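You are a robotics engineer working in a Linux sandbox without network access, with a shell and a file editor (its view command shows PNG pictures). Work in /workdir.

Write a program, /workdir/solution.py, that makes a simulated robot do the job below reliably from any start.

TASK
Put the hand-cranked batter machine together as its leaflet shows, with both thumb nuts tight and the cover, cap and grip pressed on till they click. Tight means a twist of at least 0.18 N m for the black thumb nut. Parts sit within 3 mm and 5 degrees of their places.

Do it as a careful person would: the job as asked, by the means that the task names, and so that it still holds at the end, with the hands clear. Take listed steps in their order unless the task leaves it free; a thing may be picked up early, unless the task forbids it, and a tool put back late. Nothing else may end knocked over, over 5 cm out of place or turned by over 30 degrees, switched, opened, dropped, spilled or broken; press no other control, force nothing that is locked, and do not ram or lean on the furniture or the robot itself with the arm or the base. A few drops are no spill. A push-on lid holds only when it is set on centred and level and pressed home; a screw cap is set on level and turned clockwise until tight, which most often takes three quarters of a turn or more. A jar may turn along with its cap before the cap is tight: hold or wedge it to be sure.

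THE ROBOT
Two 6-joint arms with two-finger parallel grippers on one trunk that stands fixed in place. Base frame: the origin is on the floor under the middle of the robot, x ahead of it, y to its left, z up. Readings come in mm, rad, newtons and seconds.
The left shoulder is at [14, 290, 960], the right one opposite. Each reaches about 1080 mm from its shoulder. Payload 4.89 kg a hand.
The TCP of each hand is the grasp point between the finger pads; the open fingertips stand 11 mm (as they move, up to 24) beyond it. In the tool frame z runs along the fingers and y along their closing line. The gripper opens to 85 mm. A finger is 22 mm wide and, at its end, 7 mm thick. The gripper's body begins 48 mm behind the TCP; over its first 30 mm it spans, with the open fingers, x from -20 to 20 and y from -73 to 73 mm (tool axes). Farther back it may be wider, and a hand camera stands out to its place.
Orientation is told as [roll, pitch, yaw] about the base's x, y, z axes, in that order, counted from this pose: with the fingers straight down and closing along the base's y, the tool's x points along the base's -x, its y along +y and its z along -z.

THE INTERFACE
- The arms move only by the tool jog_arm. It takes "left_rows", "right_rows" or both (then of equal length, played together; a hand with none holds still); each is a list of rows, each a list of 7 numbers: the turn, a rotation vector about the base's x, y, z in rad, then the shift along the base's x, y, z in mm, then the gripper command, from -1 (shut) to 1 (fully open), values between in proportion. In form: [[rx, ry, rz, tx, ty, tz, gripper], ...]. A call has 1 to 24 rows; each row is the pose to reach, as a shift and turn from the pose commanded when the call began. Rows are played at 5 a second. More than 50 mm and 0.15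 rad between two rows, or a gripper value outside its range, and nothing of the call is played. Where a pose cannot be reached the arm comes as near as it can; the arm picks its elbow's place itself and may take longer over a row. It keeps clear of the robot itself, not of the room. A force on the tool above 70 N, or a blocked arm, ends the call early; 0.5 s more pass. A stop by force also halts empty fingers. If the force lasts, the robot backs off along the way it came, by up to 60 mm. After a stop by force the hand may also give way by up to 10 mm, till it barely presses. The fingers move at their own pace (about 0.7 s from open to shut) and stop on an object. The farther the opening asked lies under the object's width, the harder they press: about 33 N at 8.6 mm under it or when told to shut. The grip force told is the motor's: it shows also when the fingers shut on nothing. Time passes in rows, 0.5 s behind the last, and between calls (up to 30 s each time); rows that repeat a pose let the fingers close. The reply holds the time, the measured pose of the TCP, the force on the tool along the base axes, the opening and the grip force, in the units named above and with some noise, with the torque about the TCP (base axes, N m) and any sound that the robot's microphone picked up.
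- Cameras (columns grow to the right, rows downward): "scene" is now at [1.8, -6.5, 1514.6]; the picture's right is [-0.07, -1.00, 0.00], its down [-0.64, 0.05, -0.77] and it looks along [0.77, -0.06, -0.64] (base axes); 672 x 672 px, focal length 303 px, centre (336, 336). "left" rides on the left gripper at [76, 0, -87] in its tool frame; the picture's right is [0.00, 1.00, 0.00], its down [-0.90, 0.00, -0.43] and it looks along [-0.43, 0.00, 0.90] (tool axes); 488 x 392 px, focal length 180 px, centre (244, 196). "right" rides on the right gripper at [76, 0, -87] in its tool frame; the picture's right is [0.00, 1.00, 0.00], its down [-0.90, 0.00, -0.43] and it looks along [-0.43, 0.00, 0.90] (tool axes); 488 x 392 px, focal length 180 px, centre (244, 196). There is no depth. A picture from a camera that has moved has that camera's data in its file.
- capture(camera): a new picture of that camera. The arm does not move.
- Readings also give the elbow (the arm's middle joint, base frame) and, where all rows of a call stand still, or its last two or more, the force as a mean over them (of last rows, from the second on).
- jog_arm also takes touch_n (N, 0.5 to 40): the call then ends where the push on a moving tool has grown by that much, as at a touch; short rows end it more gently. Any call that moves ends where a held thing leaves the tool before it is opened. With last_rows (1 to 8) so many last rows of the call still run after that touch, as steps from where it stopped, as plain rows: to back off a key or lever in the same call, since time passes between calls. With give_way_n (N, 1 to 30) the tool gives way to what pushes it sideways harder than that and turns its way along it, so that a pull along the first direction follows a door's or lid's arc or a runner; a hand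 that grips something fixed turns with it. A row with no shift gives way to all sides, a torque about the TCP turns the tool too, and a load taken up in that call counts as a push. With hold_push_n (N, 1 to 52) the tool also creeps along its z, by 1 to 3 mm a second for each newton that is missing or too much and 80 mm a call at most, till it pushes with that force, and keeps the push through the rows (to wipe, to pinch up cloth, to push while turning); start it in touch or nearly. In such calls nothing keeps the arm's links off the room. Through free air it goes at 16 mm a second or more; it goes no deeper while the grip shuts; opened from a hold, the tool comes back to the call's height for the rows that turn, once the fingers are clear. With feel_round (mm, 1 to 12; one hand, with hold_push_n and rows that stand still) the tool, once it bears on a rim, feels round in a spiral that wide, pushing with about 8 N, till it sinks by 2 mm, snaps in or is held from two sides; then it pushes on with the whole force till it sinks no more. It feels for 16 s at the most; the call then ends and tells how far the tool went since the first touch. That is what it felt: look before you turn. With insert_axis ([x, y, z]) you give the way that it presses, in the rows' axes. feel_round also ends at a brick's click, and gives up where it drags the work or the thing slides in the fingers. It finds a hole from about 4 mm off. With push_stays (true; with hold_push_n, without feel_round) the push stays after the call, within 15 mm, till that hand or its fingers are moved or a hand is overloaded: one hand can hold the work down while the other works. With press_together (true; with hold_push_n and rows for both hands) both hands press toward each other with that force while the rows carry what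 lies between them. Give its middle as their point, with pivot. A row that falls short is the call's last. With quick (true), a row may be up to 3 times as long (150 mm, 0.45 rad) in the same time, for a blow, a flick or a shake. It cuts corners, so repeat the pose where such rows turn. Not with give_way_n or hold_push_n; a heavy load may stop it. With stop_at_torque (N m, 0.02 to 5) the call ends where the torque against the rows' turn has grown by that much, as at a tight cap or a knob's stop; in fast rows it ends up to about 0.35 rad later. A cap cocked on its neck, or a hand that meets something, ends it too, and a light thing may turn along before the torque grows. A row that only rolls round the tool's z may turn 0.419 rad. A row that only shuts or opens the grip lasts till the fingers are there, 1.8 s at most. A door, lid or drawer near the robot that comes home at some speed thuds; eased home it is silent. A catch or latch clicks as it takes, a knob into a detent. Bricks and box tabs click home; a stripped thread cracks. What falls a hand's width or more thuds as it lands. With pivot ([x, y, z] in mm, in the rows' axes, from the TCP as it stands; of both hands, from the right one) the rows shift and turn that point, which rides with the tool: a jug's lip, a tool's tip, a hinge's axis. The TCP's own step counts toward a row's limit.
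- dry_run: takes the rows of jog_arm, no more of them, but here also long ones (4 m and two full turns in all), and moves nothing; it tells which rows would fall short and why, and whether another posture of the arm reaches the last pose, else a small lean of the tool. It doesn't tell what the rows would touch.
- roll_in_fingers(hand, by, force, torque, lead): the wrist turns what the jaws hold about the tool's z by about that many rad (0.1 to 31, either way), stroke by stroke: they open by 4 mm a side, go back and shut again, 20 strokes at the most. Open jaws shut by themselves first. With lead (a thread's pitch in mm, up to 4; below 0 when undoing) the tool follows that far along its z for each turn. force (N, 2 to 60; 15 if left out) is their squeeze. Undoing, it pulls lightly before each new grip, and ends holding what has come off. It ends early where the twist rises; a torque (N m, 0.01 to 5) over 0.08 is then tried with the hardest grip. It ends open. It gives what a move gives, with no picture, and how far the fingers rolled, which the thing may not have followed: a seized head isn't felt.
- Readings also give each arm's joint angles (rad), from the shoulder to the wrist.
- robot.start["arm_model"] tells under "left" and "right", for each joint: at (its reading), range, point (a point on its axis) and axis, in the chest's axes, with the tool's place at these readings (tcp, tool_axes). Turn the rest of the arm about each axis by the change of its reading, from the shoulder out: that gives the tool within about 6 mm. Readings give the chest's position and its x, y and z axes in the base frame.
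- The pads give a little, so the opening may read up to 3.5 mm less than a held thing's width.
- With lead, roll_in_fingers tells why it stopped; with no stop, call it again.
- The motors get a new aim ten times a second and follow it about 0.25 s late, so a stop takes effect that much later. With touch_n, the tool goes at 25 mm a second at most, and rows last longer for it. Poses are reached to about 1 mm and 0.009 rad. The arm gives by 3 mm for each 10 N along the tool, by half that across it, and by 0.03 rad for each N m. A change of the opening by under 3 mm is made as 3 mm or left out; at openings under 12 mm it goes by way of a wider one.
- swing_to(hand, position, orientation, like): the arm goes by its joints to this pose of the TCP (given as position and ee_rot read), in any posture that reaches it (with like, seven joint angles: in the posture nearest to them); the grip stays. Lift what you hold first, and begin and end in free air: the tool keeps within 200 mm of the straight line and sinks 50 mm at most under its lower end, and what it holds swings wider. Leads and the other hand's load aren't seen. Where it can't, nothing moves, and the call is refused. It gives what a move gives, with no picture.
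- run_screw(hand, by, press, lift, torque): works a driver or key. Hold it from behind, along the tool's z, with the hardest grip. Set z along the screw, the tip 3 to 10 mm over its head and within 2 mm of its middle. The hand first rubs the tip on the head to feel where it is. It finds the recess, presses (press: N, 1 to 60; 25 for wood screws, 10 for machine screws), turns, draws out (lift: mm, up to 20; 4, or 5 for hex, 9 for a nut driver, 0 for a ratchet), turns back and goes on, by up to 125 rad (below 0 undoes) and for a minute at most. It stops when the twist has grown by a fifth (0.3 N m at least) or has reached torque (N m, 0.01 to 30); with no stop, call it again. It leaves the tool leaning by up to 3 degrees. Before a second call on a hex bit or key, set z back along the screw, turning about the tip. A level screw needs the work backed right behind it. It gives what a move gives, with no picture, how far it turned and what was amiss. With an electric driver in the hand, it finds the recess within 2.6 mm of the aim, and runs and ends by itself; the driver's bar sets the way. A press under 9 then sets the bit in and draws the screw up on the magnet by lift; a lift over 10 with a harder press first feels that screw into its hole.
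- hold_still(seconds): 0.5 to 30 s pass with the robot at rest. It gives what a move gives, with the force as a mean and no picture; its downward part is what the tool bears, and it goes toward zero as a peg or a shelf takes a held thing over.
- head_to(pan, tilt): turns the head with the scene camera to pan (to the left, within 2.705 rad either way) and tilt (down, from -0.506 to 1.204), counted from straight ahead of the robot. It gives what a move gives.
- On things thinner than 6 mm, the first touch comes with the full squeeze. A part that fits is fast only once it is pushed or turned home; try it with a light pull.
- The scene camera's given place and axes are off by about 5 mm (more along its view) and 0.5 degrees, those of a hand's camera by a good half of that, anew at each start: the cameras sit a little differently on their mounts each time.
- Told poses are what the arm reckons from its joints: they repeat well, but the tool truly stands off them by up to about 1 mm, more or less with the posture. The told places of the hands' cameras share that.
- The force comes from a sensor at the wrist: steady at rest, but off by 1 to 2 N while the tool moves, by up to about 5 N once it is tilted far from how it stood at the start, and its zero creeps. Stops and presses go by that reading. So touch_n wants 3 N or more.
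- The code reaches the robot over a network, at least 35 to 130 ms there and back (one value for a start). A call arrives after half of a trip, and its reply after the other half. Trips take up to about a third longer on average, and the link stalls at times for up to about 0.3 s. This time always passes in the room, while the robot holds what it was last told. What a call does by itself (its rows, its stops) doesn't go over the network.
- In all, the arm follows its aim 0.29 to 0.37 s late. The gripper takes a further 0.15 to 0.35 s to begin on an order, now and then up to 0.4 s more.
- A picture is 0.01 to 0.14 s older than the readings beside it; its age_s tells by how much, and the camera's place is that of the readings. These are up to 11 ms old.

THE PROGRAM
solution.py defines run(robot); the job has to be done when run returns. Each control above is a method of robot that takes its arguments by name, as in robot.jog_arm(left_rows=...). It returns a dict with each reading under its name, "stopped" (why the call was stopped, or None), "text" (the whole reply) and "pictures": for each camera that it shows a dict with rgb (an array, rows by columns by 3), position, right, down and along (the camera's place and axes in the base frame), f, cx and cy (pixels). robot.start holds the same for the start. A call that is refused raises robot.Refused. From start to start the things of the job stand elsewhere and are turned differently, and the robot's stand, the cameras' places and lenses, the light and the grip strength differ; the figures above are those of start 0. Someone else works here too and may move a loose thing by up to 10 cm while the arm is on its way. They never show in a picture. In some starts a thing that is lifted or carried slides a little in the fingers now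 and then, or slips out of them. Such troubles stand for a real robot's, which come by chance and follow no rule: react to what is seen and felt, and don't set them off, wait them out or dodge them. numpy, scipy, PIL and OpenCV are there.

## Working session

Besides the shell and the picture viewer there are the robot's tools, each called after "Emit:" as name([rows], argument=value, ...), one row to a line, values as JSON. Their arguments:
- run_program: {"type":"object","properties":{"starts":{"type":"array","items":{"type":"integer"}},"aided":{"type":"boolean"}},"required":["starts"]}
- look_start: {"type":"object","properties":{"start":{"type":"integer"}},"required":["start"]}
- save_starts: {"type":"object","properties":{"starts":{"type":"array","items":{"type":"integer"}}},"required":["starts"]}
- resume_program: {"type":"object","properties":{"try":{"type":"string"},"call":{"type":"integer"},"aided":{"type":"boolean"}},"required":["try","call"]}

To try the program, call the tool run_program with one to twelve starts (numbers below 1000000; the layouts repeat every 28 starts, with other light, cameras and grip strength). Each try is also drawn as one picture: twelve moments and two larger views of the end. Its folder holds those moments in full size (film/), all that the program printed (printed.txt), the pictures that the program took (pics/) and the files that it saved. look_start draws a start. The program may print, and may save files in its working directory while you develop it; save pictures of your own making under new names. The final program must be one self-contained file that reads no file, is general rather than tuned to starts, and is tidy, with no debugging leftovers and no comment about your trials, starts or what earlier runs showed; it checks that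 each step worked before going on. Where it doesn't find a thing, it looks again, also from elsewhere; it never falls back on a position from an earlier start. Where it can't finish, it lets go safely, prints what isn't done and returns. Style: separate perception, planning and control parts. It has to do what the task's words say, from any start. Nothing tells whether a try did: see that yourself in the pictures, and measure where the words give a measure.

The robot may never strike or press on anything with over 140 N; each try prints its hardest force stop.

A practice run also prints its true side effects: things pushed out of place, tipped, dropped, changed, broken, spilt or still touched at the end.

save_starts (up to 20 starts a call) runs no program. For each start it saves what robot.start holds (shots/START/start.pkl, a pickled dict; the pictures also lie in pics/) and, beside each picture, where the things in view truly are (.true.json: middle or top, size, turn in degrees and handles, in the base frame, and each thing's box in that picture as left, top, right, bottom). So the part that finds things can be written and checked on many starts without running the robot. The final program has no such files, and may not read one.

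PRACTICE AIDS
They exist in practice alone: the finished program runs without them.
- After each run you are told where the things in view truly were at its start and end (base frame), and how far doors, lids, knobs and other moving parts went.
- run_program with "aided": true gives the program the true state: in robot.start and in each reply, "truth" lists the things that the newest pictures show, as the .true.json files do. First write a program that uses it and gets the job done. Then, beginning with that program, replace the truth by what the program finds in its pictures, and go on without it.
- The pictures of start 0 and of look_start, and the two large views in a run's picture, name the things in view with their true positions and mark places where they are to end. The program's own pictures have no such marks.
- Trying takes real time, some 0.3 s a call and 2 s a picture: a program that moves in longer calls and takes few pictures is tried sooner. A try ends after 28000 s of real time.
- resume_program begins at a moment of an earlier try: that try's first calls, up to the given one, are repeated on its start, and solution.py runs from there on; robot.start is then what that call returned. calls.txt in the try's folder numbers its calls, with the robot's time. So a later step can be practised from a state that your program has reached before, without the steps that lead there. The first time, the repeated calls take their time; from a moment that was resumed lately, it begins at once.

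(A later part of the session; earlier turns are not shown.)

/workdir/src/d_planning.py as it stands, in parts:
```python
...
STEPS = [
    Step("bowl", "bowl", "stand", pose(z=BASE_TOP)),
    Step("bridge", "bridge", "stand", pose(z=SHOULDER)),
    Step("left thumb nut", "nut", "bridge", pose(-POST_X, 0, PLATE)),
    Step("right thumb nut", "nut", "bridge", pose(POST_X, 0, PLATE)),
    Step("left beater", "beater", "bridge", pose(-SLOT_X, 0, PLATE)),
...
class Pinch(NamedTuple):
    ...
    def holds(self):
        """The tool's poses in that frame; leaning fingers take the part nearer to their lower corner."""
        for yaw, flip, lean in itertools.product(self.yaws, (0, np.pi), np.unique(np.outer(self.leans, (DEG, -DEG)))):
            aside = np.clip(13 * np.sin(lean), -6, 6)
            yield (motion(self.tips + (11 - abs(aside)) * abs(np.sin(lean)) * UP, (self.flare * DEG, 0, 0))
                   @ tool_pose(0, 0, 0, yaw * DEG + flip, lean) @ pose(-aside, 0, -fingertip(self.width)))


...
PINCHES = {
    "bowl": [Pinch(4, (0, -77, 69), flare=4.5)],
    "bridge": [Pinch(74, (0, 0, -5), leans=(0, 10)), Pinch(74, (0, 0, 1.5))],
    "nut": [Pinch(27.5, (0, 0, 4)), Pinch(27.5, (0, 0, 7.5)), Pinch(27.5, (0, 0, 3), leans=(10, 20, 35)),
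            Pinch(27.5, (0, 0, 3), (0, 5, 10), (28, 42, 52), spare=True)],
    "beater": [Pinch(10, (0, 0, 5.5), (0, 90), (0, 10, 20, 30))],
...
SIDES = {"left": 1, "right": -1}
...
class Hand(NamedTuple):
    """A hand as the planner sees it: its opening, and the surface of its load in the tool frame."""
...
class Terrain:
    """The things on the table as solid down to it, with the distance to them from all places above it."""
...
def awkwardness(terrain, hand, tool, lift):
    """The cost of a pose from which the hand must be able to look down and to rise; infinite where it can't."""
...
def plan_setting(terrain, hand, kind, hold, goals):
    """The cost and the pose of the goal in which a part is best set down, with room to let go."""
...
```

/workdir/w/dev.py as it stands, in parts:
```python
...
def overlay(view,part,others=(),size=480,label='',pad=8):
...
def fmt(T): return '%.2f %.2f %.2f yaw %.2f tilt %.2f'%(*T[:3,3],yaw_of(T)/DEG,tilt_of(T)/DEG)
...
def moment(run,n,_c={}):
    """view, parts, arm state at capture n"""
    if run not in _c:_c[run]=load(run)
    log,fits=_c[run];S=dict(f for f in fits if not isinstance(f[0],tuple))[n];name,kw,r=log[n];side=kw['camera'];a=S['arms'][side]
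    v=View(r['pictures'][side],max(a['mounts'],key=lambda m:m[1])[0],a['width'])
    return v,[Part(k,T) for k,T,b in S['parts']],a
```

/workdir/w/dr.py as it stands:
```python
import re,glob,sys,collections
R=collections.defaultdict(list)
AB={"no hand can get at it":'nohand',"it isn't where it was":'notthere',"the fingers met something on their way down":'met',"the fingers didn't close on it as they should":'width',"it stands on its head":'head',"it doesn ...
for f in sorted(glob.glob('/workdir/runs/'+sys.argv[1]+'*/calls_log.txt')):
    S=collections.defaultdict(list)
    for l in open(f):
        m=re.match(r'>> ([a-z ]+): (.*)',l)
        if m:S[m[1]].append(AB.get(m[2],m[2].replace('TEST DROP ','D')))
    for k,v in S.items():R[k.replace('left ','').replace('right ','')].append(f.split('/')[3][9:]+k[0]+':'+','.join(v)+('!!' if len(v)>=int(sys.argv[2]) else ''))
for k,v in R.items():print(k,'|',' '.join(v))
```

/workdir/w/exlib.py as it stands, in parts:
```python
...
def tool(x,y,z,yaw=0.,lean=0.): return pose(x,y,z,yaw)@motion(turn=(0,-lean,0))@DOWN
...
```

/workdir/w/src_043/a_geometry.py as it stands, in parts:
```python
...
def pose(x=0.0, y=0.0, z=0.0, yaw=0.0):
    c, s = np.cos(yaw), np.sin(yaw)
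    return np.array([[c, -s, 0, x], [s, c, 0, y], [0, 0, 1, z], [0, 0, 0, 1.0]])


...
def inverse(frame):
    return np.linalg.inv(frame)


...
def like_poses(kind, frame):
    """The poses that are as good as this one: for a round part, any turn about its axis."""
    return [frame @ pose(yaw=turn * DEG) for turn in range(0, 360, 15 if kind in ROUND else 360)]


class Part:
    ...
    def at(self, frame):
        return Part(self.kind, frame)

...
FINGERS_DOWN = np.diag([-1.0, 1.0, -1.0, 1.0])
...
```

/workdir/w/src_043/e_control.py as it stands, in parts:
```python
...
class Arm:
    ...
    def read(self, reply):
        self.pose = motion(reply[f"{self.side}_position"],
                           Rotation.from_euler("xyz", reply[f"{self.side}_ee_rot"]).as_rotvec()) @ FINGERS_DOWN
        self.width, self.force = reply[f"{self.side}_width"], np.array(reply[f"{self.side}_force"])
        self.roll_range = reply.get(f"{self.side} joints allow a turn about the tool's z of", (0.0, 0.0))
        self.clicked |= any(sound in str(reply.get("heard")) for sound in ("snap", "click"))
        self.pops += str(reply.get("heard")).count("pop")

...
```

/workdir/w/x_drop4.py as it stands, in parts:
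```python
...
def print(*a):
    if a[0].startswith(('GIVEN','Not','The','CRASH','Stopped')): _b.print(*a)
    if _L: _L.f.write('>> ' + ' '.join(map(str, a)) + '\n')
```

Emit:
run_program(starts=[310,311,312,313,314,315,316,317,318,319], aided=true)

```text
start 310: the program ran to its end; ended at 1672 s after 614 calls; force stops 0; side effects: none; picture: runs/045_start310/film.png
truly, at the start (base frame, mm): batter machine stand middle [800.0, -39.0, 813.0], turned -85.0 degrees; enamel batter bowl middle [728.0, 260.0, 786.0], turned -88.0 degrees; gear bridge middle [909.0, 251.0, 762.0], turned -103.0 degrees; paddle beater middle [901.0, -312.0, 809.0], turned -97.0 degrees; small gear middle [668.0, -221.0, 746.0], turned -90.0 degrees; paddle beater middle [892.0, -393.0, 809.0], turned -97.0 degrees; small gear middle [739.0, -236.0, 746.0], turned -96.0 degrees; large gear middle [638.0, -296.0, 764.0], turned -74.0 degrees; crank arm middle [635.0, 121.0, 755.0], turned -110.0 degrees; black thumb nut middle [619.0, 9.0, 748.0], turned -114.0 degrees; black thumb nut middle [676.0, -71.0, 748.0], turned -81.0 degrees; gear cover middle [729.0, -376.0, 754.0], turned -86.0 degrees; red hub cap middle [696.0, -147.0, 747.0], turned -100.0 degrees; wooden crank grip middle [642.0, -154.0, 758.0], turned -114.0 degrees; beater holder middle [897.0, -353.0, 792.0], turned -97.0 degrees; drying rest middle [909.0, 251.0, 746.0], turned -103.0 degrees
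truly, at the end (base frame, mm): batter machine stand middle [800.0, -39.0, 813.0], turned -85.0 degrees; enamel batter bowl middle [799.0, -40.0, 802.0], turned -157.0 degrees; gear bridge middle [800.0, -39.0, 874.0], turned -84.0 degrees; paddle beater middle [1001.0, -232.0, 748.0], turned -65.0 degrees; small gear middle [648.0, -222.0, 746.0], turned -107.0 degrees; small gear middle [839.0, -352.0, 746.0], turned 8.0 degrees; large gear middle [801.0, -39.0, 899.0], turned -84.0 degrees; crank arm middle [804.0, -65.0, 918.0], turned -84.0 degrees; black thumb nut middle [810.0, -143.0, 882.0], turned -148.0 degrees; black thumb nut middle [790.0, 64.0, 882.0], turned -106.0 degrees; gear cover middle [800.0, -39.0, 888.0], turned -84.0 degrees; red hub cap middle [801.0, -39.0, 922.0], turned -85.0 degrees; wooden crank grip middle [807.0, -94.0, 930.0], turned -83.0 degrees
GIVEN UP the left beater failed 8 times
GIVEN UP the right beater failed 8 times
Not done: left beater, right beater, left small gear, right small gear

start 311: the program ran to its end; ended at 2399 s after 1061 calls; force stops 0; side effects: none; picture: runs/045_start311/film.png
truly, at the start (base frame, mm): batter machine stand middle [756.0, -25.0, 813.0], turned -90.0 degrees; enamel batter bowl middle [687.0, 260.0, 786.0], turned -100.0 degrees; gear bridge middle [890.0, 253.0, 762.0], turned -72.0 degrees; paddle beater middle [998.0, -322.0, 809.0], turned -90.0 degrees; small gear middle [652.0, -190.0, 746.0], turned -75.0 degrees; paddle beater middle [998.0, -403.0, 809.0], turned -90.0 degrees; small gear middle [744.0, -205.0, 746.0], turned -75.0 degrees; large gear middle [680.0, -329.0, 764.0], turned -114.0 degrees; crank arm middle [642.0, 109.0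, 755.0], turned -68.0 degrees; black thumb nut middle [653.0, 19.0, 748.0], turned -101.0 degrees; black thumb nut middle [626.0, -71.0, 748.0], turned -86.0 degrees; gear cover middle [895.0, -255.0, 754.0], turned -81.0 degrees; red hub cap middle [885.0, -142.0, 747.0], turned -73.0 degrees; wooden crank grip middle [633.0, -130.0, 758.0], turned -82.0 degrees; beater holder middle [998.0, -362.0, 792.0], turned -90.0 degrees; samovar urn middle [786.0, -695.0, 796.0], turned -90.0 degrees
truly, at the end (base frame, mm): batter machine stand middle [755.0, -25.0, 813.0], turned -90.0 degrees; enamel batter bowl middle [755.0, -25.0, 802.0], turned -147.0 degrees; gear bridge middle [755.0, -24.0, 874.0], turned -90.0 degrees; paddle beater middle [783.0, -393.0, 748.0], turned -151.0 degrees; small gear middle [652.0, -190.0, 746.0], turned -75.0 degrees; paddle beater middle [755.0, -65.0, 839.0], turned -90.0 degrees; small gear middle [755.0, -65.0, 883.0], turned -90.0 degrees; large gear middle [701.0, -166.0, 756.0], turned 128.0 degrees; crank arm middle [642.0, 109.0, 755.0], turned -68.0 degrees; black thumb nut middle [756.0, 79.0, 882.0], turned -139.0 degrees; black thumb nut middle [755.0, -129.0, 882.0], turned -144.0 degrees; gear cover middle [755.0, -24.0, 888.0], turned -90.0 degrees; red hub cap middle [885.0, -142.0, 747.0], turned -73.0 degrees; wooden crank grip middle [633.0, -130.0, 758.0], turned -82.0 degrees
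GIVEN UP the left beater failed 8 times
GIVEN UP the large gear failed 8 times
Not done: left beater, left small gear, large gear, crank, cap, grip

start 312: the program ran to its end; ended at 2111 s after 769 calls; force stops 0; side effects: none; picture: runs/045_start312/film.png
truly, at the start (base frame, mm): batter machine stand middle [772.0, -30.0, 813.0], turned -77.0 degrees; enamel batter bowl middle [706.0, 231.0, 786.0], turned -74.0 degrees; gear bridge middle [875.0, 263.0, 762.0], turned -90.0 degrees; paddle beater middle [976.0, -289.0, 809.0], turned -88.0 degrees; small gear middle [640.0, -183.0, 746.0], turned -69.0 degrees; paddle beater middle [978.0, -370.0, 809.0], turned -88.0 degrees; small gear middle [700.0, -230.0, 746.0], turned -77.0 degrees; large gear middle [674.0, -339.0, 764.0], turned -107.0 degrees; crank arm middle [619.0, 74.0, 755.0], turned -79.0 degrees; black thumb nut middle [651.0, -6.0, 748.0], turned -92.0 degrees; black thumb nut middle [634.0, -66.0, 748.0], turned -77.0 degrees; gear cover middle [833.0, -305.0, 754.0], turned -93.0 degrees; wooden crank grip middle [638.0, -116.0, 758.0], turned -82.0 degrees; samovar urn middle [786.0, -695.0, 796.0], turned -90.0 degrees; beater holder middle [977.0, -330.0, 792.0], turned -88.0 degrees
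truly, at the end (base frame, mm): batter machine stand middle [772.0, -30.0, 813.0], turned -77.0 degrees; enamel batter bowl middle [773.0, -30.0, 802.0], turned -107.0 degrees; gear bridge middle [773.0, -31.0, 874.0], turned -77.0 degrees; paddle beater middle [913.0, -91.0, 748.0], turned -1.0 degrees; small gear middle [640.0, -183.0, 746.0], turned -69.0 degrees; paddle beater middle [783.0, -70.0, 839.0], turned -77.0 degrees; small gear middle [783.0, -70.0, 883.0], turned -77.0 degrees; large gear middle [773.0, -31.0, 898.0], turned -78.0 degrees; crank arm middle [677.0, 42.0, 750.0], turned -96.0 degrees; black thumb nut middle [749.0, 71.0, 882.0], turned 58.0 degrees; black thumb nut middle [796.0, -131.0, 882.0], turned -145.0 degrees; gear cover middle [773.0, -31.0, 888.0], turned -77.0 degrees; red hub cap middle [773.0, -31.0, 921.0], turned 92.0 degrees; wooden crank grip middle [638.0, -116.0, 758.0], turned -82.0 degrees
GIVEN UP the left beater failed 8 times
GIVEN UP the crank failed 8 times
Not done: left beater, left small gear, crank, grip

start 313: the program ran to its end; ended at 1429 s after 535 calls; force stops 0; side effects: cm beater2 is still touched; picture: runs/045_start313/film.png
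truly, at the start (base frame, mm): batter machine stand middle [765.0, -35.0, 813.0], turned -81.0 degrees; enamel batter bowl middle [690.0, 238.0, 786.0], turned -93.0 degrees; gear bridge middle [903.0, 259.0, 762.0], turned -107.0 degrees; paddle beater middle [944.0, -342.0, 809.0], turned -84.0 degrees; small gear middle [635.0, -203.0, 746.0], turned -93.0 degrees; paddle beater middle [953.0, -423.0, 809.0], turned -84.0 degrees; small gear middle [696.0, -208.0, 746.0], turned -80.0 degrees; large gear middle [641.0, -295.0, 764.0], turned -69.0 degrees; crank arm middle [650.0, 87.0, 755.0], turned -89.0 degrees; black thumb nut middle [638.0, 9.0, 748.0], turned -94.0 degrees; black thumb nut middle [628.0, -60.0, 748.0], turned -88.0 degrees; gear cover middle [773.0, -319.0, 754.0], turned -62.0 degrees; red hub cap middle [922.0, -187.0, 747.0], turned -85.0 degrees; wooden crank grip middle [641.0, -156.0, 758.0], turned -86.0 degrees; drying rest middle [903.0, 259.0, 746.0], turned -107.0 degrees
truly, at the end (base frame, mm): batter machine stand middle [764.0, -35.0, 813.0], turned -81.0 degrees; enamel batter bowl middle [764.0, -35.0, 802.0], turned -115.0 degrees; gear bridge middle [765.0, -35.0, 874.0], turned -80.0 degrees; paddle beater middle [758.0, 5.0, 839.0], turned -81.0 degrees; small gear middle [635.0, -203.0, 746.0], turned -93.0 degrees; paddle beater middle [771.0, -71.0, 951.0], turned 100.0 degrees; small gear middle [696.0, -208.0, 746.0], turned -80.0 degrees; large gear middle [641.0, -295.0, 764.0], turned -69.0 degrees; crank arm middle [650.0, 87.0, 755.0], turned -89.0 degrees; black thumb nut middle [782.0, -137.0, 882.0], turned -30.0 degrees; black thumb nut middle [747.0, 68.0, 882.0], turned -122.0 degrees; gear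 cover middle [773.0, -319.0, 754.0], turned -62.0 degrees; red hub cap middle [943.0, -118.0, 747.0], turned -27.0 degrees; wooden crank grip middle [641.0, -156.0, 758.0], turned -86.0 degrees; batter machine leaflet middle [1112.0, 5.0, 873.0], turned -91.0 degrees; beater holder middle [948.0, -383.0, 792.0], turned -84.0 degrees
GIVEN UP the right beater failed 8 times
Stopped: the hand can't set it in as it is held
Stopped: the hand can't set it in as it is held
Not done: right beater, left small gear, right small gear, large gear, cover, crank, cap, grip

start 314: the program ran to its end; ended at 2677 s after 1174 calls; force stops 0; side effects: none; picture: runs/045_start314/film.png
truly, at the start (base frame, mm): batter machine stand middle [763.0, -2.0, 813.0], turned -90.0 degrees; enamel batter bowl middle [709.0, 260.0, 786.0], turned -78.0 degrees; gear bridge middle [900.0, 213.0, 762.0], turned -92.0 degrees; paddle beater middle [881.0, -335.0, 809.0], turned -95.0 degrees; small gear middle [630.0, -199.0, 746.0], turned -82.0 degrees; paddle beater middle [875.0, -416.0, 809.0], turned -95.0 degrees; small gear middle [787.0, -164.0, 746.0], turned -89.0 degrees; large gear middle [685.0, -329.0, 764.0], turned -84.0 degrees; crank arm middle [613.0, 106.0, 755.0], turned -102.0 degrees; black thumb nut middle [654.0, -1.0, 748.0], turned -103.0 degrees; black thumb nut middle [653.0, -56.0, 748.0], turned -101.0 degrees; gear cover middle [898.0, -207.0, 754.0], turned -77.0 degrees; red hub cap middle [699.0, -242.0, 747.0], turned -122.0 degrees; wooden crank grip middle [605.0, -53.0, 758.0], turned -94.0 degrees; beater holder middle [878.0, -376.0, 792.0], turned -95.0 degrees; drying rest middle [900.0, 213.0, 746.0], turned -92.0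 degrees
truly, at the end (base frame, mm): batter machine stand middle [763.0, -2.0, 813.0], turned -90.0 degrees; enamel batter bowl middle [763.0, -2.0, 802.0], turned -69.0 degrees; gear bridge middle [762.0, -3.0, 874.0], turned -90.0 degrees; paddle beater middle [762.0, 37.0, 839.0], turned -89.0 degrees; small gear middle [630.0, -199.0, 746.0], turned -82.0 degrees; paddle beater middle [742.0, -398.0, 748.0], turned 47.0 degrees; small gear middle [762.0, 38.0, 883.0], turned 91.0 degrees; large gear middle [762.0, -3.0, 899.0], turned -91.0 degrees; crank arm middle [762.0, -30.0, 918.0], turned -90.0 degrees; black thumb nut middle [763.0, 102.0, 882.0], turned -124.0 degrees; black thumb nut middle [764.0, -106.0, 882.0], turned -124.0 degrees; gear cover middle [762.0, -3.0, 888.0], turned -90.0 degrees; red hub cap middle [762.0, -4.0, 922.0], turned -123.0 degrees; wooden crank grip middle [761.0, -59.0, 930.0], turned -51.0 degrees; beater holder middle [878.0, -376.0, 792.0], turned -95.0 degrees
GIVEN UP the right beater failed 8 times
Not done: right beater, right small gear

start 315: the program ran to its end; ended at 1427 s after 584 calls; force stops 0; side effects: none; picture: runs/045_start315/film.png
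truly, at the start (base frame, mm): batter machine stand middle [806.0, -52.0, 813.0], turned -92.0 degrees; enamel batter bowl middle [680.0, 216.0, 786.0], turned -88.0 degrees; gear bridge middle [877.0, 276.0, 762.0], turned -86.0 degrees; paddle beater middle [919.0, -241.0, 809.0], turned -103.0 degrees; small gear middle [665.0, -203.0, 746.0], turned -106.0 degrees; paddle beater middle [901.0, -321.0, 809.0], turned -103.0 degrees; small gear middle [721.0, -228.0, 746.0], turned -88.0 degrees; large gear middle [675.0, -348.0, 764.0], turned -100.0 degrees; crank arm middle [701.0, 24.0, 755.0], turned -95.0 degrees; black thumb nut middle [690.0, -117.0, 748.0], turned -93.0 degrees; black thumb nut middle [622.0, -6.0, 748.0], turned -91.0 degrees; gear cover middle [765.0, -331.0, 754.0], turned -88.0 degrees; red hub cap middle [812.0, -238.0, 747.0], turned -118.0 degrees; wooden crank grip middle [627.0, -122.0, 758.0], turned -76.0 degrees; drying rest middle [877.0, 276.0, 746.0], turned -86.0 degrees
truly, at the end (base frame, mm): batter machine stand middle [806.0, -52.0, 813.0], turned -92.0 degrees; enamel batter bowl middle [806.0, -51.0, 802.0], turned -58.0 degrees; gear bridge middle [807.0, -52.0, 874.0], turned -92.0 degrees; paddle beater middle [809.0, -12.0, 839.0], turned 88.0 degrees; small gear middle [805.0, -93.0, 883.0], turned -92.0 degrees; paddle beater middle [805.0, -92.0, 839.0], turned 86.0 degrees; small gear middle [809.0, -11.0, 883.0], turned 88.0 degrees; large gear middle [698.0, -224.0, 756.0], turned 122.0 degrees; crank arm middle [701.0, 24.0, 755.0], turned -95.0 degrees; black thumb nut middle [802.0, -156.0, 882.0], turned -127.0 degrees; black thumb nut middle [810.0, 52.0, 882.0], turned -55.0 degrees; gear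 cover middle [807.0, -52.0, 888.0], turned -92.0 degrees; red hub cap middle [812.0, -238.0, 747.0], turned -118.0 degrees; wooden crank grip middle [627.0, -122.0, 758.0], turned -76.0 degrees
GIVEN UP the large gear failed 8 times
Not done: large gear, crank, cap, grip

start 316: the program ran to its end; ended at 2094 s after 857 calls; force stops 0; side effects: none; picture: runs/045_start316/film.png
truly, at the start (base frame, mm): batter machine stand middle [805.0, -35.0, 813.0], turned -100.0 degrees; enamel batter bowl middle [685.0, 239.0, 786.0], turned -82.0 degrees; gear bridge middle [910.0, 274.0, 762.0], turned -95.0 degrees; paddle beater middle [944.0, -313.0, 809.0], turned -70.0 degrees; small gear middle [631.0, -216.0, 746.0], turned -62.0 degrees; paddle beater middle [972.0, -389.0, 809.0], turned -70.0 degrees; small gear middle [705.0, -225.0, 746.0], turned -73.0 degrees; large gear middle [636.0, -297.0, 764.0], turned -70.0 degrees; crank arm middle [620.0, 76.0, 755.0], turned -89.0 degrees; black thumb nut middle [672.0, -4.0, 748.0], turned -74.0 degrees; black thumb nut middle [652.0, -53.0, 748.0], turned -101.0 degrees; gear cover middle [775.0, -358.0, 754.0], turned -100.0 degrees; red hub cap middle [851.0, -248.0, 747.0], turned -108.0 degrees; wooden crank grip middle [636.0, -161.0, 758.0], turned -112.0 degrees; samovar urn middle [786.0, -695.0, 796.0], turned -90.0 degrees; vent ring middle [670.0, -770.0, 752.0], turned -90.0 degrees
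truly, at the end (base frame, mm): batter machine stand middle [805.0, -35.0, 813.0], turned -100.0 degrees; enamel batter bowl middle [806.0, -35.0, 802.0], turned -56.0 degrees; gear bridge middle [806.0, -35.0, 874.0], turned -100.0 degrees; paddle beater middle [813.0, 6.0, 839.0], turned -100.0 degrees; small gear middle [800.0, -74.0, 883.0], turned -100.0 degrees; paddle beater middle [800.0, -74.0, 839.0], turned -100.0 degrees; small gear middle [813.0, 6.0, 883.0], turned 80.0 degrees; large gear middle [806.0, -35.0, 899.0], turned -99.0 degrees; crank arm middle [802.0, -61.0, 918.0], turned -99.0 degrees; black thumb nut middle [823.0, 67.0, 882.0], turned 4.0 degrees; black thumb nut middle [787.0, -137.0, 882.0], turned -61.0 degrees; gear cover middle [806.0, -35.0, 888.0], turned -100.0 degrees; red hub cap middle [806.0, -35.0, 922.0], turned -117.0 degrees; wooden crank grip middle [797.0, -89.0, 930.0], turned -166.0 degrees
The batter machine is together.

start 317: the program ran to its end; ended at 1944 s after 851 calls; force stops 0; side effects: cm knob on the floor; picture: runs/045_start317/film.png
truly, at the start (base frame, mm): batter machine stand middle [791.0, -33.0, 813.0], turned -81.0 degrees; enamel batter bowl middle [715.0, 231.0, 786.0], turned -89.0 degrees; gear bridge middle [880.0, 265.0, 762.0], turned -94.0 degrees; paddle beater middle [902.0, -335.0, 809.0], turned -62.0 degrees; small gear middle [680.0, -239.0, 746.0], turned -70.0 degrees; paddle beater middle [940.0, -407.0, 809.0], turned -62.0 degrees; small gear middle [757.0, -202.0, 746.0], turned -82.0 degrees; large gear middle [652.0, -332.0, 764.0], turned -115.0 degrees; crank arm middle [667.0, 76.0, 755.0], turned -101.0 degrees; black thumb nut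 middle [649.0, -12.0, 748.0], turned -88.0 degrees; black thumb nut middle [660.0, -65.0, 748.0], turned -72.0 degrees; gear cover middle [757.0, -352.0, 754.0], turned -78.0 degrees; red hub cap middle [805.0, -233.0, 747.0], turned -127.0 degrees; wooden crank grip middle [654.0, -120.0, 758.0], turned -91.0 degrees; beater holder middle [921.0, -371.0, 792.0], turned -62.0 degrees
truly, at the end (base frame, mm): batter machine stand middle [791.0, -33.0, 813.0], turned -81.0 degrees; enamel batter bowl middle [790.0, -34.0, 802.0], turned -151.0 degrees; gear bridge middle [791.0, -34.0, 874.0], turned -81.0 degrees; paddle beater middle [784.0, 6.0, 839.0], turned 51.0 degrees; small gear middle [798.0, -74.0, 883.0], turned -133.0 degrees; paddle beater middle [798.0, -74.0, 839.0], turned -128.0 degrees; small gear middle [785.0, 7.0, 883.0], turned 46.0 degrees; large gear middle [791.0, -34.0, 899.0], turned -52.0 degrees; crank arm middle [809.0, -54.0, 918.0], turned -48.0 degrees; black thumb nut middle [775.0, 70.0, 882.0], turned -82.0 degrees; black thumb nut middle [806.0, -136.0, 882.0], turned -140.0 degrees; gear cover middle [791.0, -34.0, 888.0], turned -82.0 degrees; red hub cap middle [792.0, -35.0, 922.0], turned 61.0 degrees; wooden crank grip middle [371.0, -641.0, 12.0], turned -151.0 degrees
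GIVEN UP the grip failed 8 times
Not done: grip

start 318: the program ran to its end; ended at 943 s after 473 calls; force stops 0; side effects: none; picture: runs/045_start318/film.png
truly, at the start (base frame, mm): batter machine stand middle [823.0, -25.0, 813.0], turned -95.0 degrees; enamel batter bowl middle [740.0, 216.0, 786.0], turned -84.0 degrees; gear bridge middle [905.0, 260.0, 762.0], turned -88.0 degrees; paddle beater middle [956.0, -325.0, 809.0], turned -73.0 degrees; small gear middle [704.0, -100.0, 746.0], turned -103.0 degrees; paddle beater middle [980.0, -403.0, 809.0], turned -73.0 degrees; small gear middle [659.0, -233.0, 746.0], turned -97.0 degrees; large gear middle [648.0, -319.0, 764.0], turned -109.0 degrees; crank arm middle [703.0, 68.0, 755.0], turned -69.0 degrees; black thumb nut middle [700.0, -33.0, 748.0], turned -70.0 degrees; black thumb nut middle [613.0, 7.0, 748.0], turned -77.0 degrees; gear cover middle [798.0, -344.0, 754.0], turned -75.0 degrees; red hub cap middle [868.0, -204.0, 747.0], turned -78.0 degrees; wooden crank grip middle [653.0, -77.0, 758.0], turned -84.0 degrees; drying rest middle [905.0, 260.0, 746.0], turned -88.0 degrees
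truly, at the end (base frame, mm): batter machine stand middle [823.0, -25.0, 813.0], turned -95.0 degrees; enamel batter bowl middle [822.0, -24.0, 802.0], turned -55.0 degrees; gear bridge middle [730.0, 250.0, 750.0], turned 0.0 degrees; paddle beater middle [956.0, -325.0, 809.0], turned -73.0 degrees; small gear middle [704.0, -100.0, 746.0], turned -103.0 degrees; paddle beater middle [980.0, -403.0, 809.0], turned -73.0 degrees; small gear middle [659.0, -233.0, 746.0], turned -97.0 degrees; large gear middle [648.0, -319.0, 764.0], turned -109.0 degrees; crank arm middle [703.0, 68.0, 755.0], turned -69.0 degrees; black thumb nut middle [700.0, -33.0, 748.0], turned -70.0 degrees; black thumb nut middle [613.0, 7.0, 748.0], turned -77.0 degrees; gear cover middle [798.0, -344.0, 754.0], turned -75.0 degrees; red hub cap middle [868.0, -204.0, 747.0], turned -78.0 degrees; wooden crank grip middle [653.0, -77.0, 758.0], turned -84.0 degrees
GIVEN UP the bridge failed 8 times
Not done: bridge, left thumb nut, right thumb nut, left beater, right beater, left small gear, right small gear, large gear, cover, crank, cap, grip

start 319: the program ran to its end; ended at 1870 s after 786 calls; force stops 0; side effects: none; picture: runs/045_start319/film.png
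truly, at the start (base frame, mm): batter machine stand middle [782.0, -22.0, 813.0], turned -89.0 degrees; enamel batter bowl middle [699.0, 274.0, 786.0], turned -77.0 degrees; gear bridge middle [926.0, 110.0, 762.0], turned -82.0 degrees; paddle beater middle [922.0, -321.0, 809.0], turned -62.0 degrees; small gear middle [634.0, -210.0, 746.0], turned -87.0 degrees; paddle beater middle [960.0, -392.0, 809.0], turned -62.0 degrees; small gear middle [742.0, -185.0, 746.0], turned -84.0 degrees; large gear middle [654.0, -319.0, 764.0], turned -120.0 degrees; crank arm middle [659.0, 68.0, 755.0], turned -111.0 degrees; black thumb nut middle [652.0, -9.0, 748.0], turned -121.0 degrees; black thumb nut middle [667.0, -69.0, 748.0], turned -97.0 degrees; gear cover middle [760.0, -334.0, 754.0], turned -85.0 degrees; wooden crank grip middle [684.0, -215.0, 758.0], turned -114.0 degrees; beater holder middle [941.0, -357.0, 792.0], turned -62.0 degrees; drying rest middle [926.0, 110.0, 746.0], turned -82.0 degrees
truly, at the end (base frame, mm): batter machine stand middle [782.0, -22.0, 813.0], turned -89.0 degrees; enamel batter bowl middle [782.0, -23.0, 802.0], turned -123.0 degrees; gear bridge middle [782.0, -22.0, 874.0], turned -89.0 degrees; paddle beater middle [782.0, 18.0, 839.0], turned 90.0 degrees; small gear middle [783.0, -63.0, 883.0], turned -89.0 degrees; paddle beater middle [783.0, -63.0, 839.0], turned 91.0 degrees; small gear middle [782.0, 18.0, 883.0], turned 91.0 degrees; large gear middle [782.0, -23.0, 899.0], turned -89.0 degrees; crank arm middle [782.0, -49.0, 918.0], turned -90.0 degrees; black thumb nut middle [673.0, 234.0, 754.0], turned -143.0 degrees; black thumb nut middle [783.0, -126.0, 882.0], turned -108.0 degrees; gear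 cover middle [782.0, -22.0, 888.0], turned -89.0 degrees; red hub cap middle [782.0, -23.0, 922.0], turned -113.0 degrees; wooden crank grip middle [783.0, -78.0, 930.0], turned -143.0 degrees
GIVEN UP the left thumb nut failed 8 times
Not done: left thumb nut
```

```bash
cd /workdir; python w/dr.py 045 8; cat w/st.sh w/sq.sh
```

```text
thumb nut | 310r:D0 311l:D1 312l:D1,head 312r:D2 313l:D1 315l:D1,head 316l:D0,cantset 316r:D1 317l:D1 317r:D1 319l:D1,width,width,cantset,notthere,notthere,notthere,notthere!! 319r:D3
beater | 310l:D0,nohand,nohand,nohand,nohand,nohand,nohand,nohand!! 310r:D1,nohand,nohand,nohand,nohand,nohand,nohand,nohand!! 311l:D0,width,nobring,nobring,nobring,nobring,nobring,nobring!! 312l:D1,nohand,nohand,nohand,nohand,nohand,nohand,nohand!! 312r:D1,nohand,nohand 313l:D0,nogo,cantset 313r:D0,cantset,cantset,cantset,SLIP,nogo,cantset,cantset!! 314l:D1,nogo 314r:D1,SLIP,nobring,nobring,SLIP,SLIP,nobring,nobring!! 315l:D0,nogo 315r:D0 316l:D1,nogo,nogo,nogo 316r:D0 317l:D1 317r:D1 319l:D1,nogo 319r:D1
large gear | 310l:D3 311l:D3,notthere,notthere,notthere,notthere,notthere,notthere,notthere!! 312l:D0 315l:D3,notthere,notthere,notthere,notthere,notthere,notthere,notthere!! 317l:D1
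cover | 310c:D2 316c:D1 317c:D3 319c:D3
crank | 310c:D2 312c:D2,SLIP,notthere,width,nohand,nohand,nohand,met!! 314c:D4 316c:D4 317c:D4 319c:D2
cap | 310c:D2 312c:D0,head 314c:D3,head 316c:D4 317c:D3,head 319c:D1
grip | 310g:D2 314g:D0 316g:D1 317g:D4,notthere,it doesn't click,notthere,notthere,notthere,notthere,notthere!! 319g:D0
bowl | 311b:D0 312b:D4 314b:D4 316b:SLIP 317b:D2
bridge | 311b:D1,SLIP 313b:D3 318b:D2,SLIP,SLIP,nobring,nobring,nobring,nobring,nobring!!
small gear | 316r:D1 319r:D0
#!/bin/bash
# st.sh run "step name" [occurrence] [cols]
awk -v s="==== STEP $2" -v k=${3:-1} '/==== STEP/{on=0} index($0,s){n++; if(n==k)on=1} on' /workdir/runs/$1/calls_log.txt | grep -v "^   found\|^     or " | sed -E "s/ tilt 0(\.0)?( |$)/ /g; s/capture \| //; s/stopped in row [0-9]+ \((left|right) hand\): //; s/'stopped': //; s/ insert=\[0, 0, -1\]//; s/ T [-0-9.]+,[-0-9.]+,/ Tz/; s/ r (-?0(\.00[0-9])?,){2}/ r /; s/ [0-9]+s ([lr]) n/ \1/; s/  +/ /g" | cut -c1-${4:-150}
#!/bin/bash
# sq.sh run step first last
for k in $(seq $3 $4); do bash /workdir/w/st.sh $1 "$2" $k 260 | grep -E 'recognise|plan|sight|>>|TRUE|gripped|bore' | grep -v 'sight bridge\|sight holder' | sed -E 's/([0-9]{2,})\.[0-9]( |$|\x27)/\1\2/g; s/ yaw / y/g; s/ tilt / t/g; s/nominal.*//; s/^#([0-9]+) /#\1\t/' | awk -F'\t' '/TRUE/{if($2==t)next;t=$2}{print}' | cut -c1-${5:-150}; done
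```

```bash
cd /workdir; ls src; echo 313r; bash w/sq.sh 045_start313 "right beater" 2 8 170; echo 311l; bash w/sq.sh 045_start311 "left beater" 2 3 170 | head -40
```

```text
a_geometry.py
b_vision.py
c_finding.py
d_planning.py
e_control.py
f_job.py
313r
#366	TRUE 758,5 z782 y-81 | TRUE 875,-127 z731 y67 t85
 plan fallen beater ('right', 34) 849 -195 765 y-111 t49 room 12 cost 12 set 769 -62 910 y-80 t37
 sight beater 859 -162 750 y-114 t87 q 0.65 moved 3.1
 plan fallen beater ('right', 34) 845 -196 765 y-112 t49 room 11 cost 10 set 769 -62 910 y-80 t37
 sight beater 859 -162 750 y-114 t87 q 0.63 moved 0.3
#386	TRUE 758,5 z782 y-81 | TRUE 875,-127 z731 y69 t85
 gripped beater 861 -159 751 y-116 t87 q 0.50 
#389	TRUE 758,5 z782 y-81 | TRUE 773,-80 z901 y100 t6
#394	TRUE 758,5 z782 y-81 | TRUE 778,-96 z870 y100 t27
>> right beater: the hand can't set it in as it is held
#404	TRUE 758,5 z782 y-81 | TRUE 875,-127 z731 y67 t85
 plan fallen beater ('right', 34) 850 -194 766 y-110 t48 room 17 cost 11 set 769 -62 910 y-80 t37
 sight beater 860 -161 750 y-113 t86 q 0.76 moved 2.8
 plan fallen beater ('right', 34) 846 -194 766 y-112 t48 room 13 cost 9.6 set 769 -62 910 y-80 t37
 sight beater 860 -161 750 y-113 t86 q 0.75 moved 0.3
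 gripped beater 861 -159 751 y-114 t86 q 0.56 
>> right beater: the hand can't set it in as it is held
#432	TRUE 758,5 z782 y-81 | TRUE 873,-128 z731 y68 t85
 plan fallen beater ('right', 34) 848 -195 766 y-110 t47 room 19 cost 10 set 769 -62 910 y-80 t37
 sight beater 860 -161 751 y-112 t85 q 0.80 moved 1.6
#448	TRUE 758,5 z782 y-81 | TRUE 873,-128 z731 y64 t85
 gripped beater 860 -161 751 y-111 t85 q 0.71 
#451	TRUE 758,5 z782 y-81 | TRUE 773,-80 z901 y100 t5
#457	TRUE 758,5 z782 y-81 | TRUE 775,-99 z871 y100 t23
>> right beater: the hand can't set it in as it is held
#467	TRUE 758,5 z782 y-81 | TRUE 875,-126 z731 y68 t85
 plan fallen beater ('right', 34) 851 -194 766 y-109 t48 room 17 cost 11 set 769 -62 910 y-80 t37
 sight beater 860 -161 750 y-112 t86 q 0.76 moved 2.9
 plan fallen beater ('right', 34) 847 -194 766 y-111 t48 room 15 cost 9.2 set 769 -62 910 y-80 t37
 sight beater 860 -160 750 y-112 t86 q 0.74 moved 0.4
#485	TRUE 758,5 z782 y-81 | TRUE 875,-126 z731 y69 t85
 gripped beater 861 -158 751 y-112 t86 q 0.55 
>> right beater: it slipped out of the fingers
#491	TRUE 758,5 z782 y-81 | TRUE 874,-127 z731 y68 t85
 plan fallen beater ('right', 34) 850 -194 766 y-109 t47 room 18 cost 10 set 769 -62 910 y-80 t37
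 sight beater 860 -160 750 y-112 t85 q 0.76 moved 1.8
#507	TRUE 758,5 z782 y-81 | TRUE 874,-128 z731 y62 t85
 gripped beater 860 -160 751 y-110 t85 q 0.58 
#510	TRUE 758,5 z782 y-81 | TRUE 772,-79 z901 y100 t3
#516	TRUE 758,5 z782 y-81 | TRUE 776,-96 z870 y102 t27
#519	TRUE 758,5 z782 y-81 | TRUE 773,-80 z903 y100 t9
#525	TRUE 758,5 z782 y-81 | TRUE 773,-81 z872 y101 t12
#528	TRUE 758,5 z782 y-81 | TRUE 773,-72 z905 y100 t2
#534	TRUE 758,5 z782 y-81 | TRUE 771,-71 z874 y100 t1
>> right beater: it doesn't go in
>> right beater: the hand can't set it in as it is held
>> right beater: the hand can't set it in as it is held
>> GIVEN UP the right beater failed 8 times
>> Stopped: the hand can't set it in as it is held
>> Stopped: the hand can't set it in as it is held
>> Not done: right beater, left small gear, right small gear, large gear, cover, crank, cap, grip
311l
#242	TRUE 995,-376 z835 y-90 t70 | TRUE 998,-403 z752 y-90 
 plan fallen beater ('right', 38) 993 -400 891 y-105 t29 room 10 cost 17 set 794 -324 768 y85 t42
 sight beater 995 -408 875 y-88 t71 q 0.85 moved 2.9
>> left beater: the fingers didn't close on it as they should
#265	TRUE 992,-378 z835 y-118 t85 | TRUE 997,-403 z752 y-93 
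 plan fallen beater ('right', 34) 966 -426 876 y62 t10 room 10 cost 6.7 set 604 258 769 y15 t12
 sight beater 974 -409 857 y-117 t82 q 0.61 moved 3.9
 plan fallen beater ('right', 34) 964 -430 876 y62 t10 room 12 cost 4.4 set 604 258 769 y15 t12
 sight beater 975 -409 857 y-117 t82 q 0.67 moved 0.7
#283	TRUE 992,-378 z835 y-116 t85 | TRUE 997,-403 z752 y-93 
 gripped beater 982 -409 857 y-112 t82 q 0.59 
 plan fallen beater ('right', 34) 734 -420 767 y30 room 47 cost -1.4 set 734 -420 767 y30 
#293	TRUE 781,-391 z731 y-156 t85 | TRUE 997,-403 z752 y-93 
 sight beater 749 -404 751 y-155 t84 q 0.79 moved 6.3
 plan fallen beater ('right', 34) 730 -413 767 y24 room 37 cost -1.6 set 734 -420 767 y30 
 sight beater 750 -404 751 y-155 t84 q 0.79 moved 0.8
#299	TRUE 781,-391 z731 y-155 t85 | TRUE 997,-403 z752 y-93 
 gripped beater 749 -405 751 y-156 t84 q 0.66 
 plan fallen beater ('right', 34) 734 -420 767 y30 room 47 cost -1.5 set 734 -420 767 y30 
#309	TRUE 783,-394 z731 y-152 t85 | TRUE 997,-403 z752 y-93 
 sight beater 753 -409 751 y-151 t84 q 0.79 moved 0.7
 gripped beater 752 -410 751 y-145 t84 q 0.72 
 plan fallen beater ('right', 34) 734 -420 767 y30 room 47 cost -1.6 set 734 -420 767 y30 
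#323	TRUE 783,-393 z731 y-151 t85 | TRUE 997,-403 z752 y-93 
 sight beater 752 -408 751 y-150 t84 q 0.78 moved 1.3
#327	TRUE 783,-393 z731 y-152 t85 | TRUE 997,-403 z752 y-93 
 gripped beater 752 -409 751 y-147 t84 q 0.67 
 plan fallen beater ('right', 34) 734 -420 767 y30 room 47 cost -1.5 set 734 -420 767 y30 
#337	TRUE 784,-394 z731 y-152 t85 | TRUE 997,-403 z752 y-93 
 sight beater 753 -409 751 y-152 t84 q 0.77 moved 1.2
#341	TRUE 784,-394 z731 y-153 t85 | TRUE 997,-403 z752 y-93 
 gripped beater 753 -410 751 y-152 t84 q 0.88 
 plan fallen beater ('right', 34) 734 -420 767 y30 room 47 cost -1.6 set 734 -420 767 y30 
#351	TRUE 783,-393 z731 y-151 t85 | TRUE 997,-403 z752 y-93 
 sight beater 753 -409 751 y-151 t84 q 0.76 moved 1.0
 gripped beater 753 -410 751 y-148 t84 q 0.75 
>> left beater: no hand can bring it to its seat
```

```bash
cd /workdir && echo 318b; bash w/sq.sh 045_start318 "bridge" 2 4 150 | head -40; echo 317g; bash w/sq.sh 045_start317 "grip" 2 4 150
```

```text
318b
#41	TRUE 888,206 z752 y-90 t1
 plan bridge ('left', 85.0) 887 206 769 y-89 room 6 cost 9.1 set 730 250 757 y0.0 
 gripped bridge 887 206 752 y-90 q 0.61 
 plan bridge ('left', 85.0) 730 250 757 y0.0 room 88 cost -0.2 set 730 250 757 y0.0 
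#63	TRUE 730,250 z740 y0 
 gripped bridge 729 250 740 y-0.1 t0.2 q 0.75 
>> bridge: it slipped out of the fingers
#72	TRUE 730,251 z740 y0 
 plan bridge ('left', 85.0) 728 251 757 y0.2 room 88 cost 0.4 set 730 250 757 y0.0 
 gripped bridge 729 251 740 y0.4 q 0.72 
>> bridge: it slipped out of the fingers
#93	TRUE 730,251 z740 y0 
 plan bridge ('left', 85.0) 729 251 757 y0.0 room 87 cost 0.4 set 730 250 757 y0.0 
#108	TRUE 730,252 z740 y0 
 gripped bridge 729 252 740 y0.0 q 0.77 
 plan bridge ('left', 85.0) 730 250 757 y0.0 room 87 cost -0.2 set 730 250 757 y0.0 
#115	TRUE 730,250 z740 y0 
 gripped bridge 730 250 740 y0.0 t0.9 q 0.78 
 plan bridge ('left', 85.0) 730 250 757 y0.0 room 87 cost -0.2 set 730 250 757 y0.0 
#126	TRUE 730,249 z740 y0 
 gripped bridge 730 249 740 y-0.4 q 0.74 
 plan bridge ('left', 85.0) 730 250 757 y0.0 room 87 cost -0.2 set 730 250 757 y0.0 
#137	TRUE 730,250 z740 y0 
#141	TRUE 730,251 z740 y0 
 gripped bridge 730 250 740 y-0.2 t0.8 q 0.74 
 plan bridge ('left', 85.0) 730 250 757 y0.0 room 87 cost -0.2 set 730 250 757 y0.0 
#148	TRUE 730,250 z740 y0 
#152	TRUE 730,251 z740 y0 
 gripped bridge 730 251 740 y-0.3 q 0.75 
 plan bridge ('left', 85.0) 730 250 757 y0.0 room 87 cost -0.2 set 730 250 757 y0.0 
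#159	TRUE 730,250 z740 y0 
 gripped bridge 730 250 740 y-0.0 t0.5 q 0.75 
>> bridge: no hand can bring it to its seat
317g
#633	TRUE 732,-157 z740 y157 t180
 recognise grip 731 -155 740 y0.0 -> ('fallen grip', '751 -142 749 y-144 t80')
 plan fallen grip ('right', 49) 721 -164 767 y-144 t42 room 12 cost 7.3 set 786 -88 951 y7.7 t38
 sight grip 738 -133 749 y-104 t80 q 0.27 moved 15
>> grip: it isn't where it was
#651	TRUE 732,-157 z740 y157 t180
 recognise grip 732 -156 740 y-0.0 -> ('fallen grip', '753 -146 749 y-154 t80')
 plan fallen grip ('right', 49) 724 -160 768 y25 t33 room 8 cost 9.7 set 800 -100 948 y-82 t47
 sight grip 753 -150 749 y-162 t80 q 0.74 moved 3.9
 plan fallen grip ('right', 49) 721 -160 768 y17 t33 room 7 cost 9.8 set 800 -100 948 y-82 t47
 sight grip 751 -145 749 y-150 t80 q 0.70 moved 5.2
 plan fallen grip ('right', 49) 722 -161 768 y29 t33 room 11 cost 6.5 set 800 -100 948 y-82 t47
 sight grip 752 -149 749 y-159 t80 q 0.69 moved 4.0
 plan fallen grip ('right', 49) 722 -161 768 y21 t33 room 8 cost 8.4 set 800 -100 948 y-82 t47
 sight grip 750 -144 749 y-147 t80 q 0.72 moved 5.4
#675	TRUE 732,-157 z740 y158 t180
 gripped grip 749 -144 749 y-147 t80 q 0.46 
#678	TRUE 799,-92 z962 y15 t100
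>> grip: it doesn't click
 plan grip ('right', 49) 800 -89 949 y16 t2.0 room 16 cost 1.1 set 793 -89 949 y16 t2.0
#706	TRUE 371,-641 z-4 y-151 t80
 sight grip 795 -87 910 y16 t2.0 q 0.05 moved 5.1
>> grip: it isn't where it was
```

```bash
cd /workdir && for r in 027 029 030 031 035 039 043; do grep -H "slipped" runs/${r}_*/printed.txt; done | sed 's/runs.//; s/.printed.txt//; s/: it slipped.*//' | tr '\n' ';'; echo; echo all:; cat runs/0[0-4]*/printed.txt | grep "slipped out" | sed 's/left //; s/right //; s/:.*//' | sort | uniq -c; cat > w/t318.py <<'EOF'
exec(open('/workdir/w/dev.py').read())
v,P,a=moment('045_start318',108)
for p in P: print(p.kind,fmt(p.pose))
b=[p for p in P if p.kind=='bridge'][0];O=[p for p in P if p is not b];st=[p for p in P if p.kind=='stand'][0]
goals=like_poses('bridge',st.pose@STEPS[1].offset);T=Terrain(O)
for pinch in PINCHES['bridge']:
  for hold in pinch.holds():
    for side in SIDES:
        print(side,fmt(b.pose@hold@FINGERS_DOWN),'set %.1f'%plan_setting(T,Hand(side,74),'bridge',hold,goals)[0],'take %.1f'%awkwardness(T,Hand(side,85),b.pose@hold,60))
EOF
python w/t318.py
```

```text
027_start118:right small gear;027_start120:crank;027_start125:left small gear;027_start127:left small gear;029_start133:large gear;029_start133:cap;029_start141:bridge;030_start205:right small gear;035_start210:bowl;035_start210:crank;035_start212:crank;035_start213:right beater;035_start214:left beater;035_start215:left small gear;039_start222:left beater;039_start224:left thumb nut;039_start224:right small gear;039_start224:crank;039_start233:right small gear;043_start240:crank;043_start244:cap;043_start247:cover;
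all:
      1 Stopped
      4 beater
      1 bowl
      6 bridge
      2 cap
      1 cover
      6 crank
      1 grip
      4 large gear
     10 small gear
      2 thumb nut
leaflet 1020.00 -16.00 740.00 yaw -84.00 tilt 0.00
stand 822.25 -23.81 740.00 yaw -95.40 tilt 0.00
bowl 822.25 -23.81 756.00 yaw -155.40 tilt 0.00
bridge 730.03 251.79 740.00 yaw 0.14 tilt 0.00
holder 966.07 -362.49 740.00 yaw -72.89 tilt 0.00
large gear 647.68 -317.59 740.00 yaw -8.60 tilt 0.00
small gear 702.55 -98.34 740.00 yaw -22.78 tilt 0.00
nut 699.67 -32.74 740.00 yaw -0.00 tilt 0.00
grip 651.16 -75.67 740.00 yaw -0.00 tilt 0.00
cap 866.36 -202.26 740.00 yaw 0.00 tilt 0.00
cover 797.27 -342.04 740.00 yaw -74.70 tilt 0.00
crank 693.21 92.86 740.00 yaw -69.34 tilt 0.00
nut 612.32 8.46 740.00 yaw 0.00 tilt 0.00
small gear 658.41 -231.96 740.00 yaw -16.07 tilt 0.00
rest 903.60 260.31 740.00 yaw -88.54 tilt 0.00
beater 954.15 -323.79 844.00 yaw -72.89 tilt 0.00
beater 977.98 -401.20 844.00 yaw -72.89 tilt 0.00
left 730.50 251.79 752.20 yaw 0.14 tilt 10.00 set inf take inf
right 730.50 251.79 752.20 yaw 0.14 tilt 10.00 set 2.4 take inf
left 730.03 251.79 750.52 yaw 0.14 tilt 0.00 set 3.2 take inf
right 730.03 251.79 750.52 yaw 0.14 tilt 0.00 set 2.7 take inf
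left 729.55 251.79 752.20 yaw 0.14 tilt 10.00 set 3.2 take inf
right 729.55 251.79 752.20 yaw 0.14 tilt 10.00 set inf take inf
left 729.55 251.79 752.20 yaw -179.86 tilt 10.00 set 3.5 take inf
right 729.55 251.79 752.20 yaw -179.86 tilt 10.00 set inf take inf
left 730.03 251.79 750.52 yaw -179.86 tilt 0.00 set 3.5 take inf
right 730.03 251.79 750.52 yaw -179.86 tilt 0.00 set 2.3 take inf
left 730.50 251.79 752.20 yaw -179.86 tilt 10.00 set inf take inf
right 730.50 251.79 752.20 yaw -179.86 tilt 10.00 set 2.0 take inf
left 730.03 251.79 757.02 yaw 0.14 tilt 0.00 set inf take 0.0
right 730.03 251.79 757.02 yaw 0.14 tilt 0.00 set 2.8 take inf
left 730.03 251.79 757.02 yaw -179.86 tilt 0.00 set inf take inf
right 730.03 251.79 757.02 yaw -179.86 tilt 0.00 set 2.4 take inf
```

```bash
cd /workdir; grep -A3 "^#389 \|^#451 \|^#510 \|^#519 \|^#528 " runs/045_start313/calls_log.txt | grep "carried\| or " | cut -c1-170; cat > w/t313.py <<'EOF'
exec(open('/workdir/w/dev.py').read())
ims=[]
for n in (389,510,519,528):
    v,P,a=moment('045_start313',n);p=P[a['part']];O=[q for q in P if q is not p]
    ims.append(overlay(v,p.at(v.tool@inverse(a['hold'])),O,size=400,label=str(n),pad=25))
W=Image.new('RGB',(1600,400))
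for i,m in enumerate(ims):W.paste(m,(400*i,0))
W.save('w/t313.png')
EOF
python w/t313.py
```

```text
   carried beater 771.5 -74.8 992.9 yaw -79.9 tilt 0.0 -> 771.4 -74.3 992.2 yaw -80.0 tilt 0.0 n 395 from 184 to 185
     or beater 771.5 -74.8 992.9 yaw -79.9 tilt 0.0 -> 771.2 -72.0 995.8 yaw -80.1 tilt 8.7 n 395 from 184 to 207
   carried beater 771.7 -75.2 993.1 yaw -80.3 tilt 0.0 -> 771.9 -73.8 992.4 yaw -80.5 tilt 0.2 n 394 from 151 to 171
     or beater 771.7 -75.2 993.1 yaw -80.3 tilt 0.0 -> 771.0 -71.5 995.9 yaw -80.3 tilt 8.2 n 394 from 171 to 204
   carried beater 771.2 -75.0 993.8 yaw -80.0 tilt 0.2 -> 771.3 -74.3 990.0 yaw -80.1 tilt 0.3 n 398 from 99 to 149
     or beater 771.2 -75.0 993.8 yaw -80.0 tilt 0.2 -> 770.9 -73.4 993.2 yaw -80.0 tilt 7.7 n 398 from 149 to 211
   carried beater 771.7 -74.2 993.7 yaw -80.2 tilt 0.0 -> 772.1 -73.8 993.6 yaw -80.1 tilt 0.1 n 392 from 164 to 163
     or beater 771.7 -74.2 993.7 yaw -80.2 tilt 0.0 -> 772.0 -74.4 993.2 yaw -80.2 tilt 0.0 n 392 from 164 to 161
   carried beater 771.8 -75.2 993.8 yaw -80.1 tilt 0.8 -> 771.8 -75.9 993.4 yaw -80.0 tilt 0.8 n 367 from 179 to 179
     or beater 771.8 -75.2 993.8 yaw -80.1 tilt 0.8 -> 772.0 -75.9 993.2 yaw -80.5 tilt 1.0 n 367 from 179 to 181
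```

View /workdir/w/t313.png

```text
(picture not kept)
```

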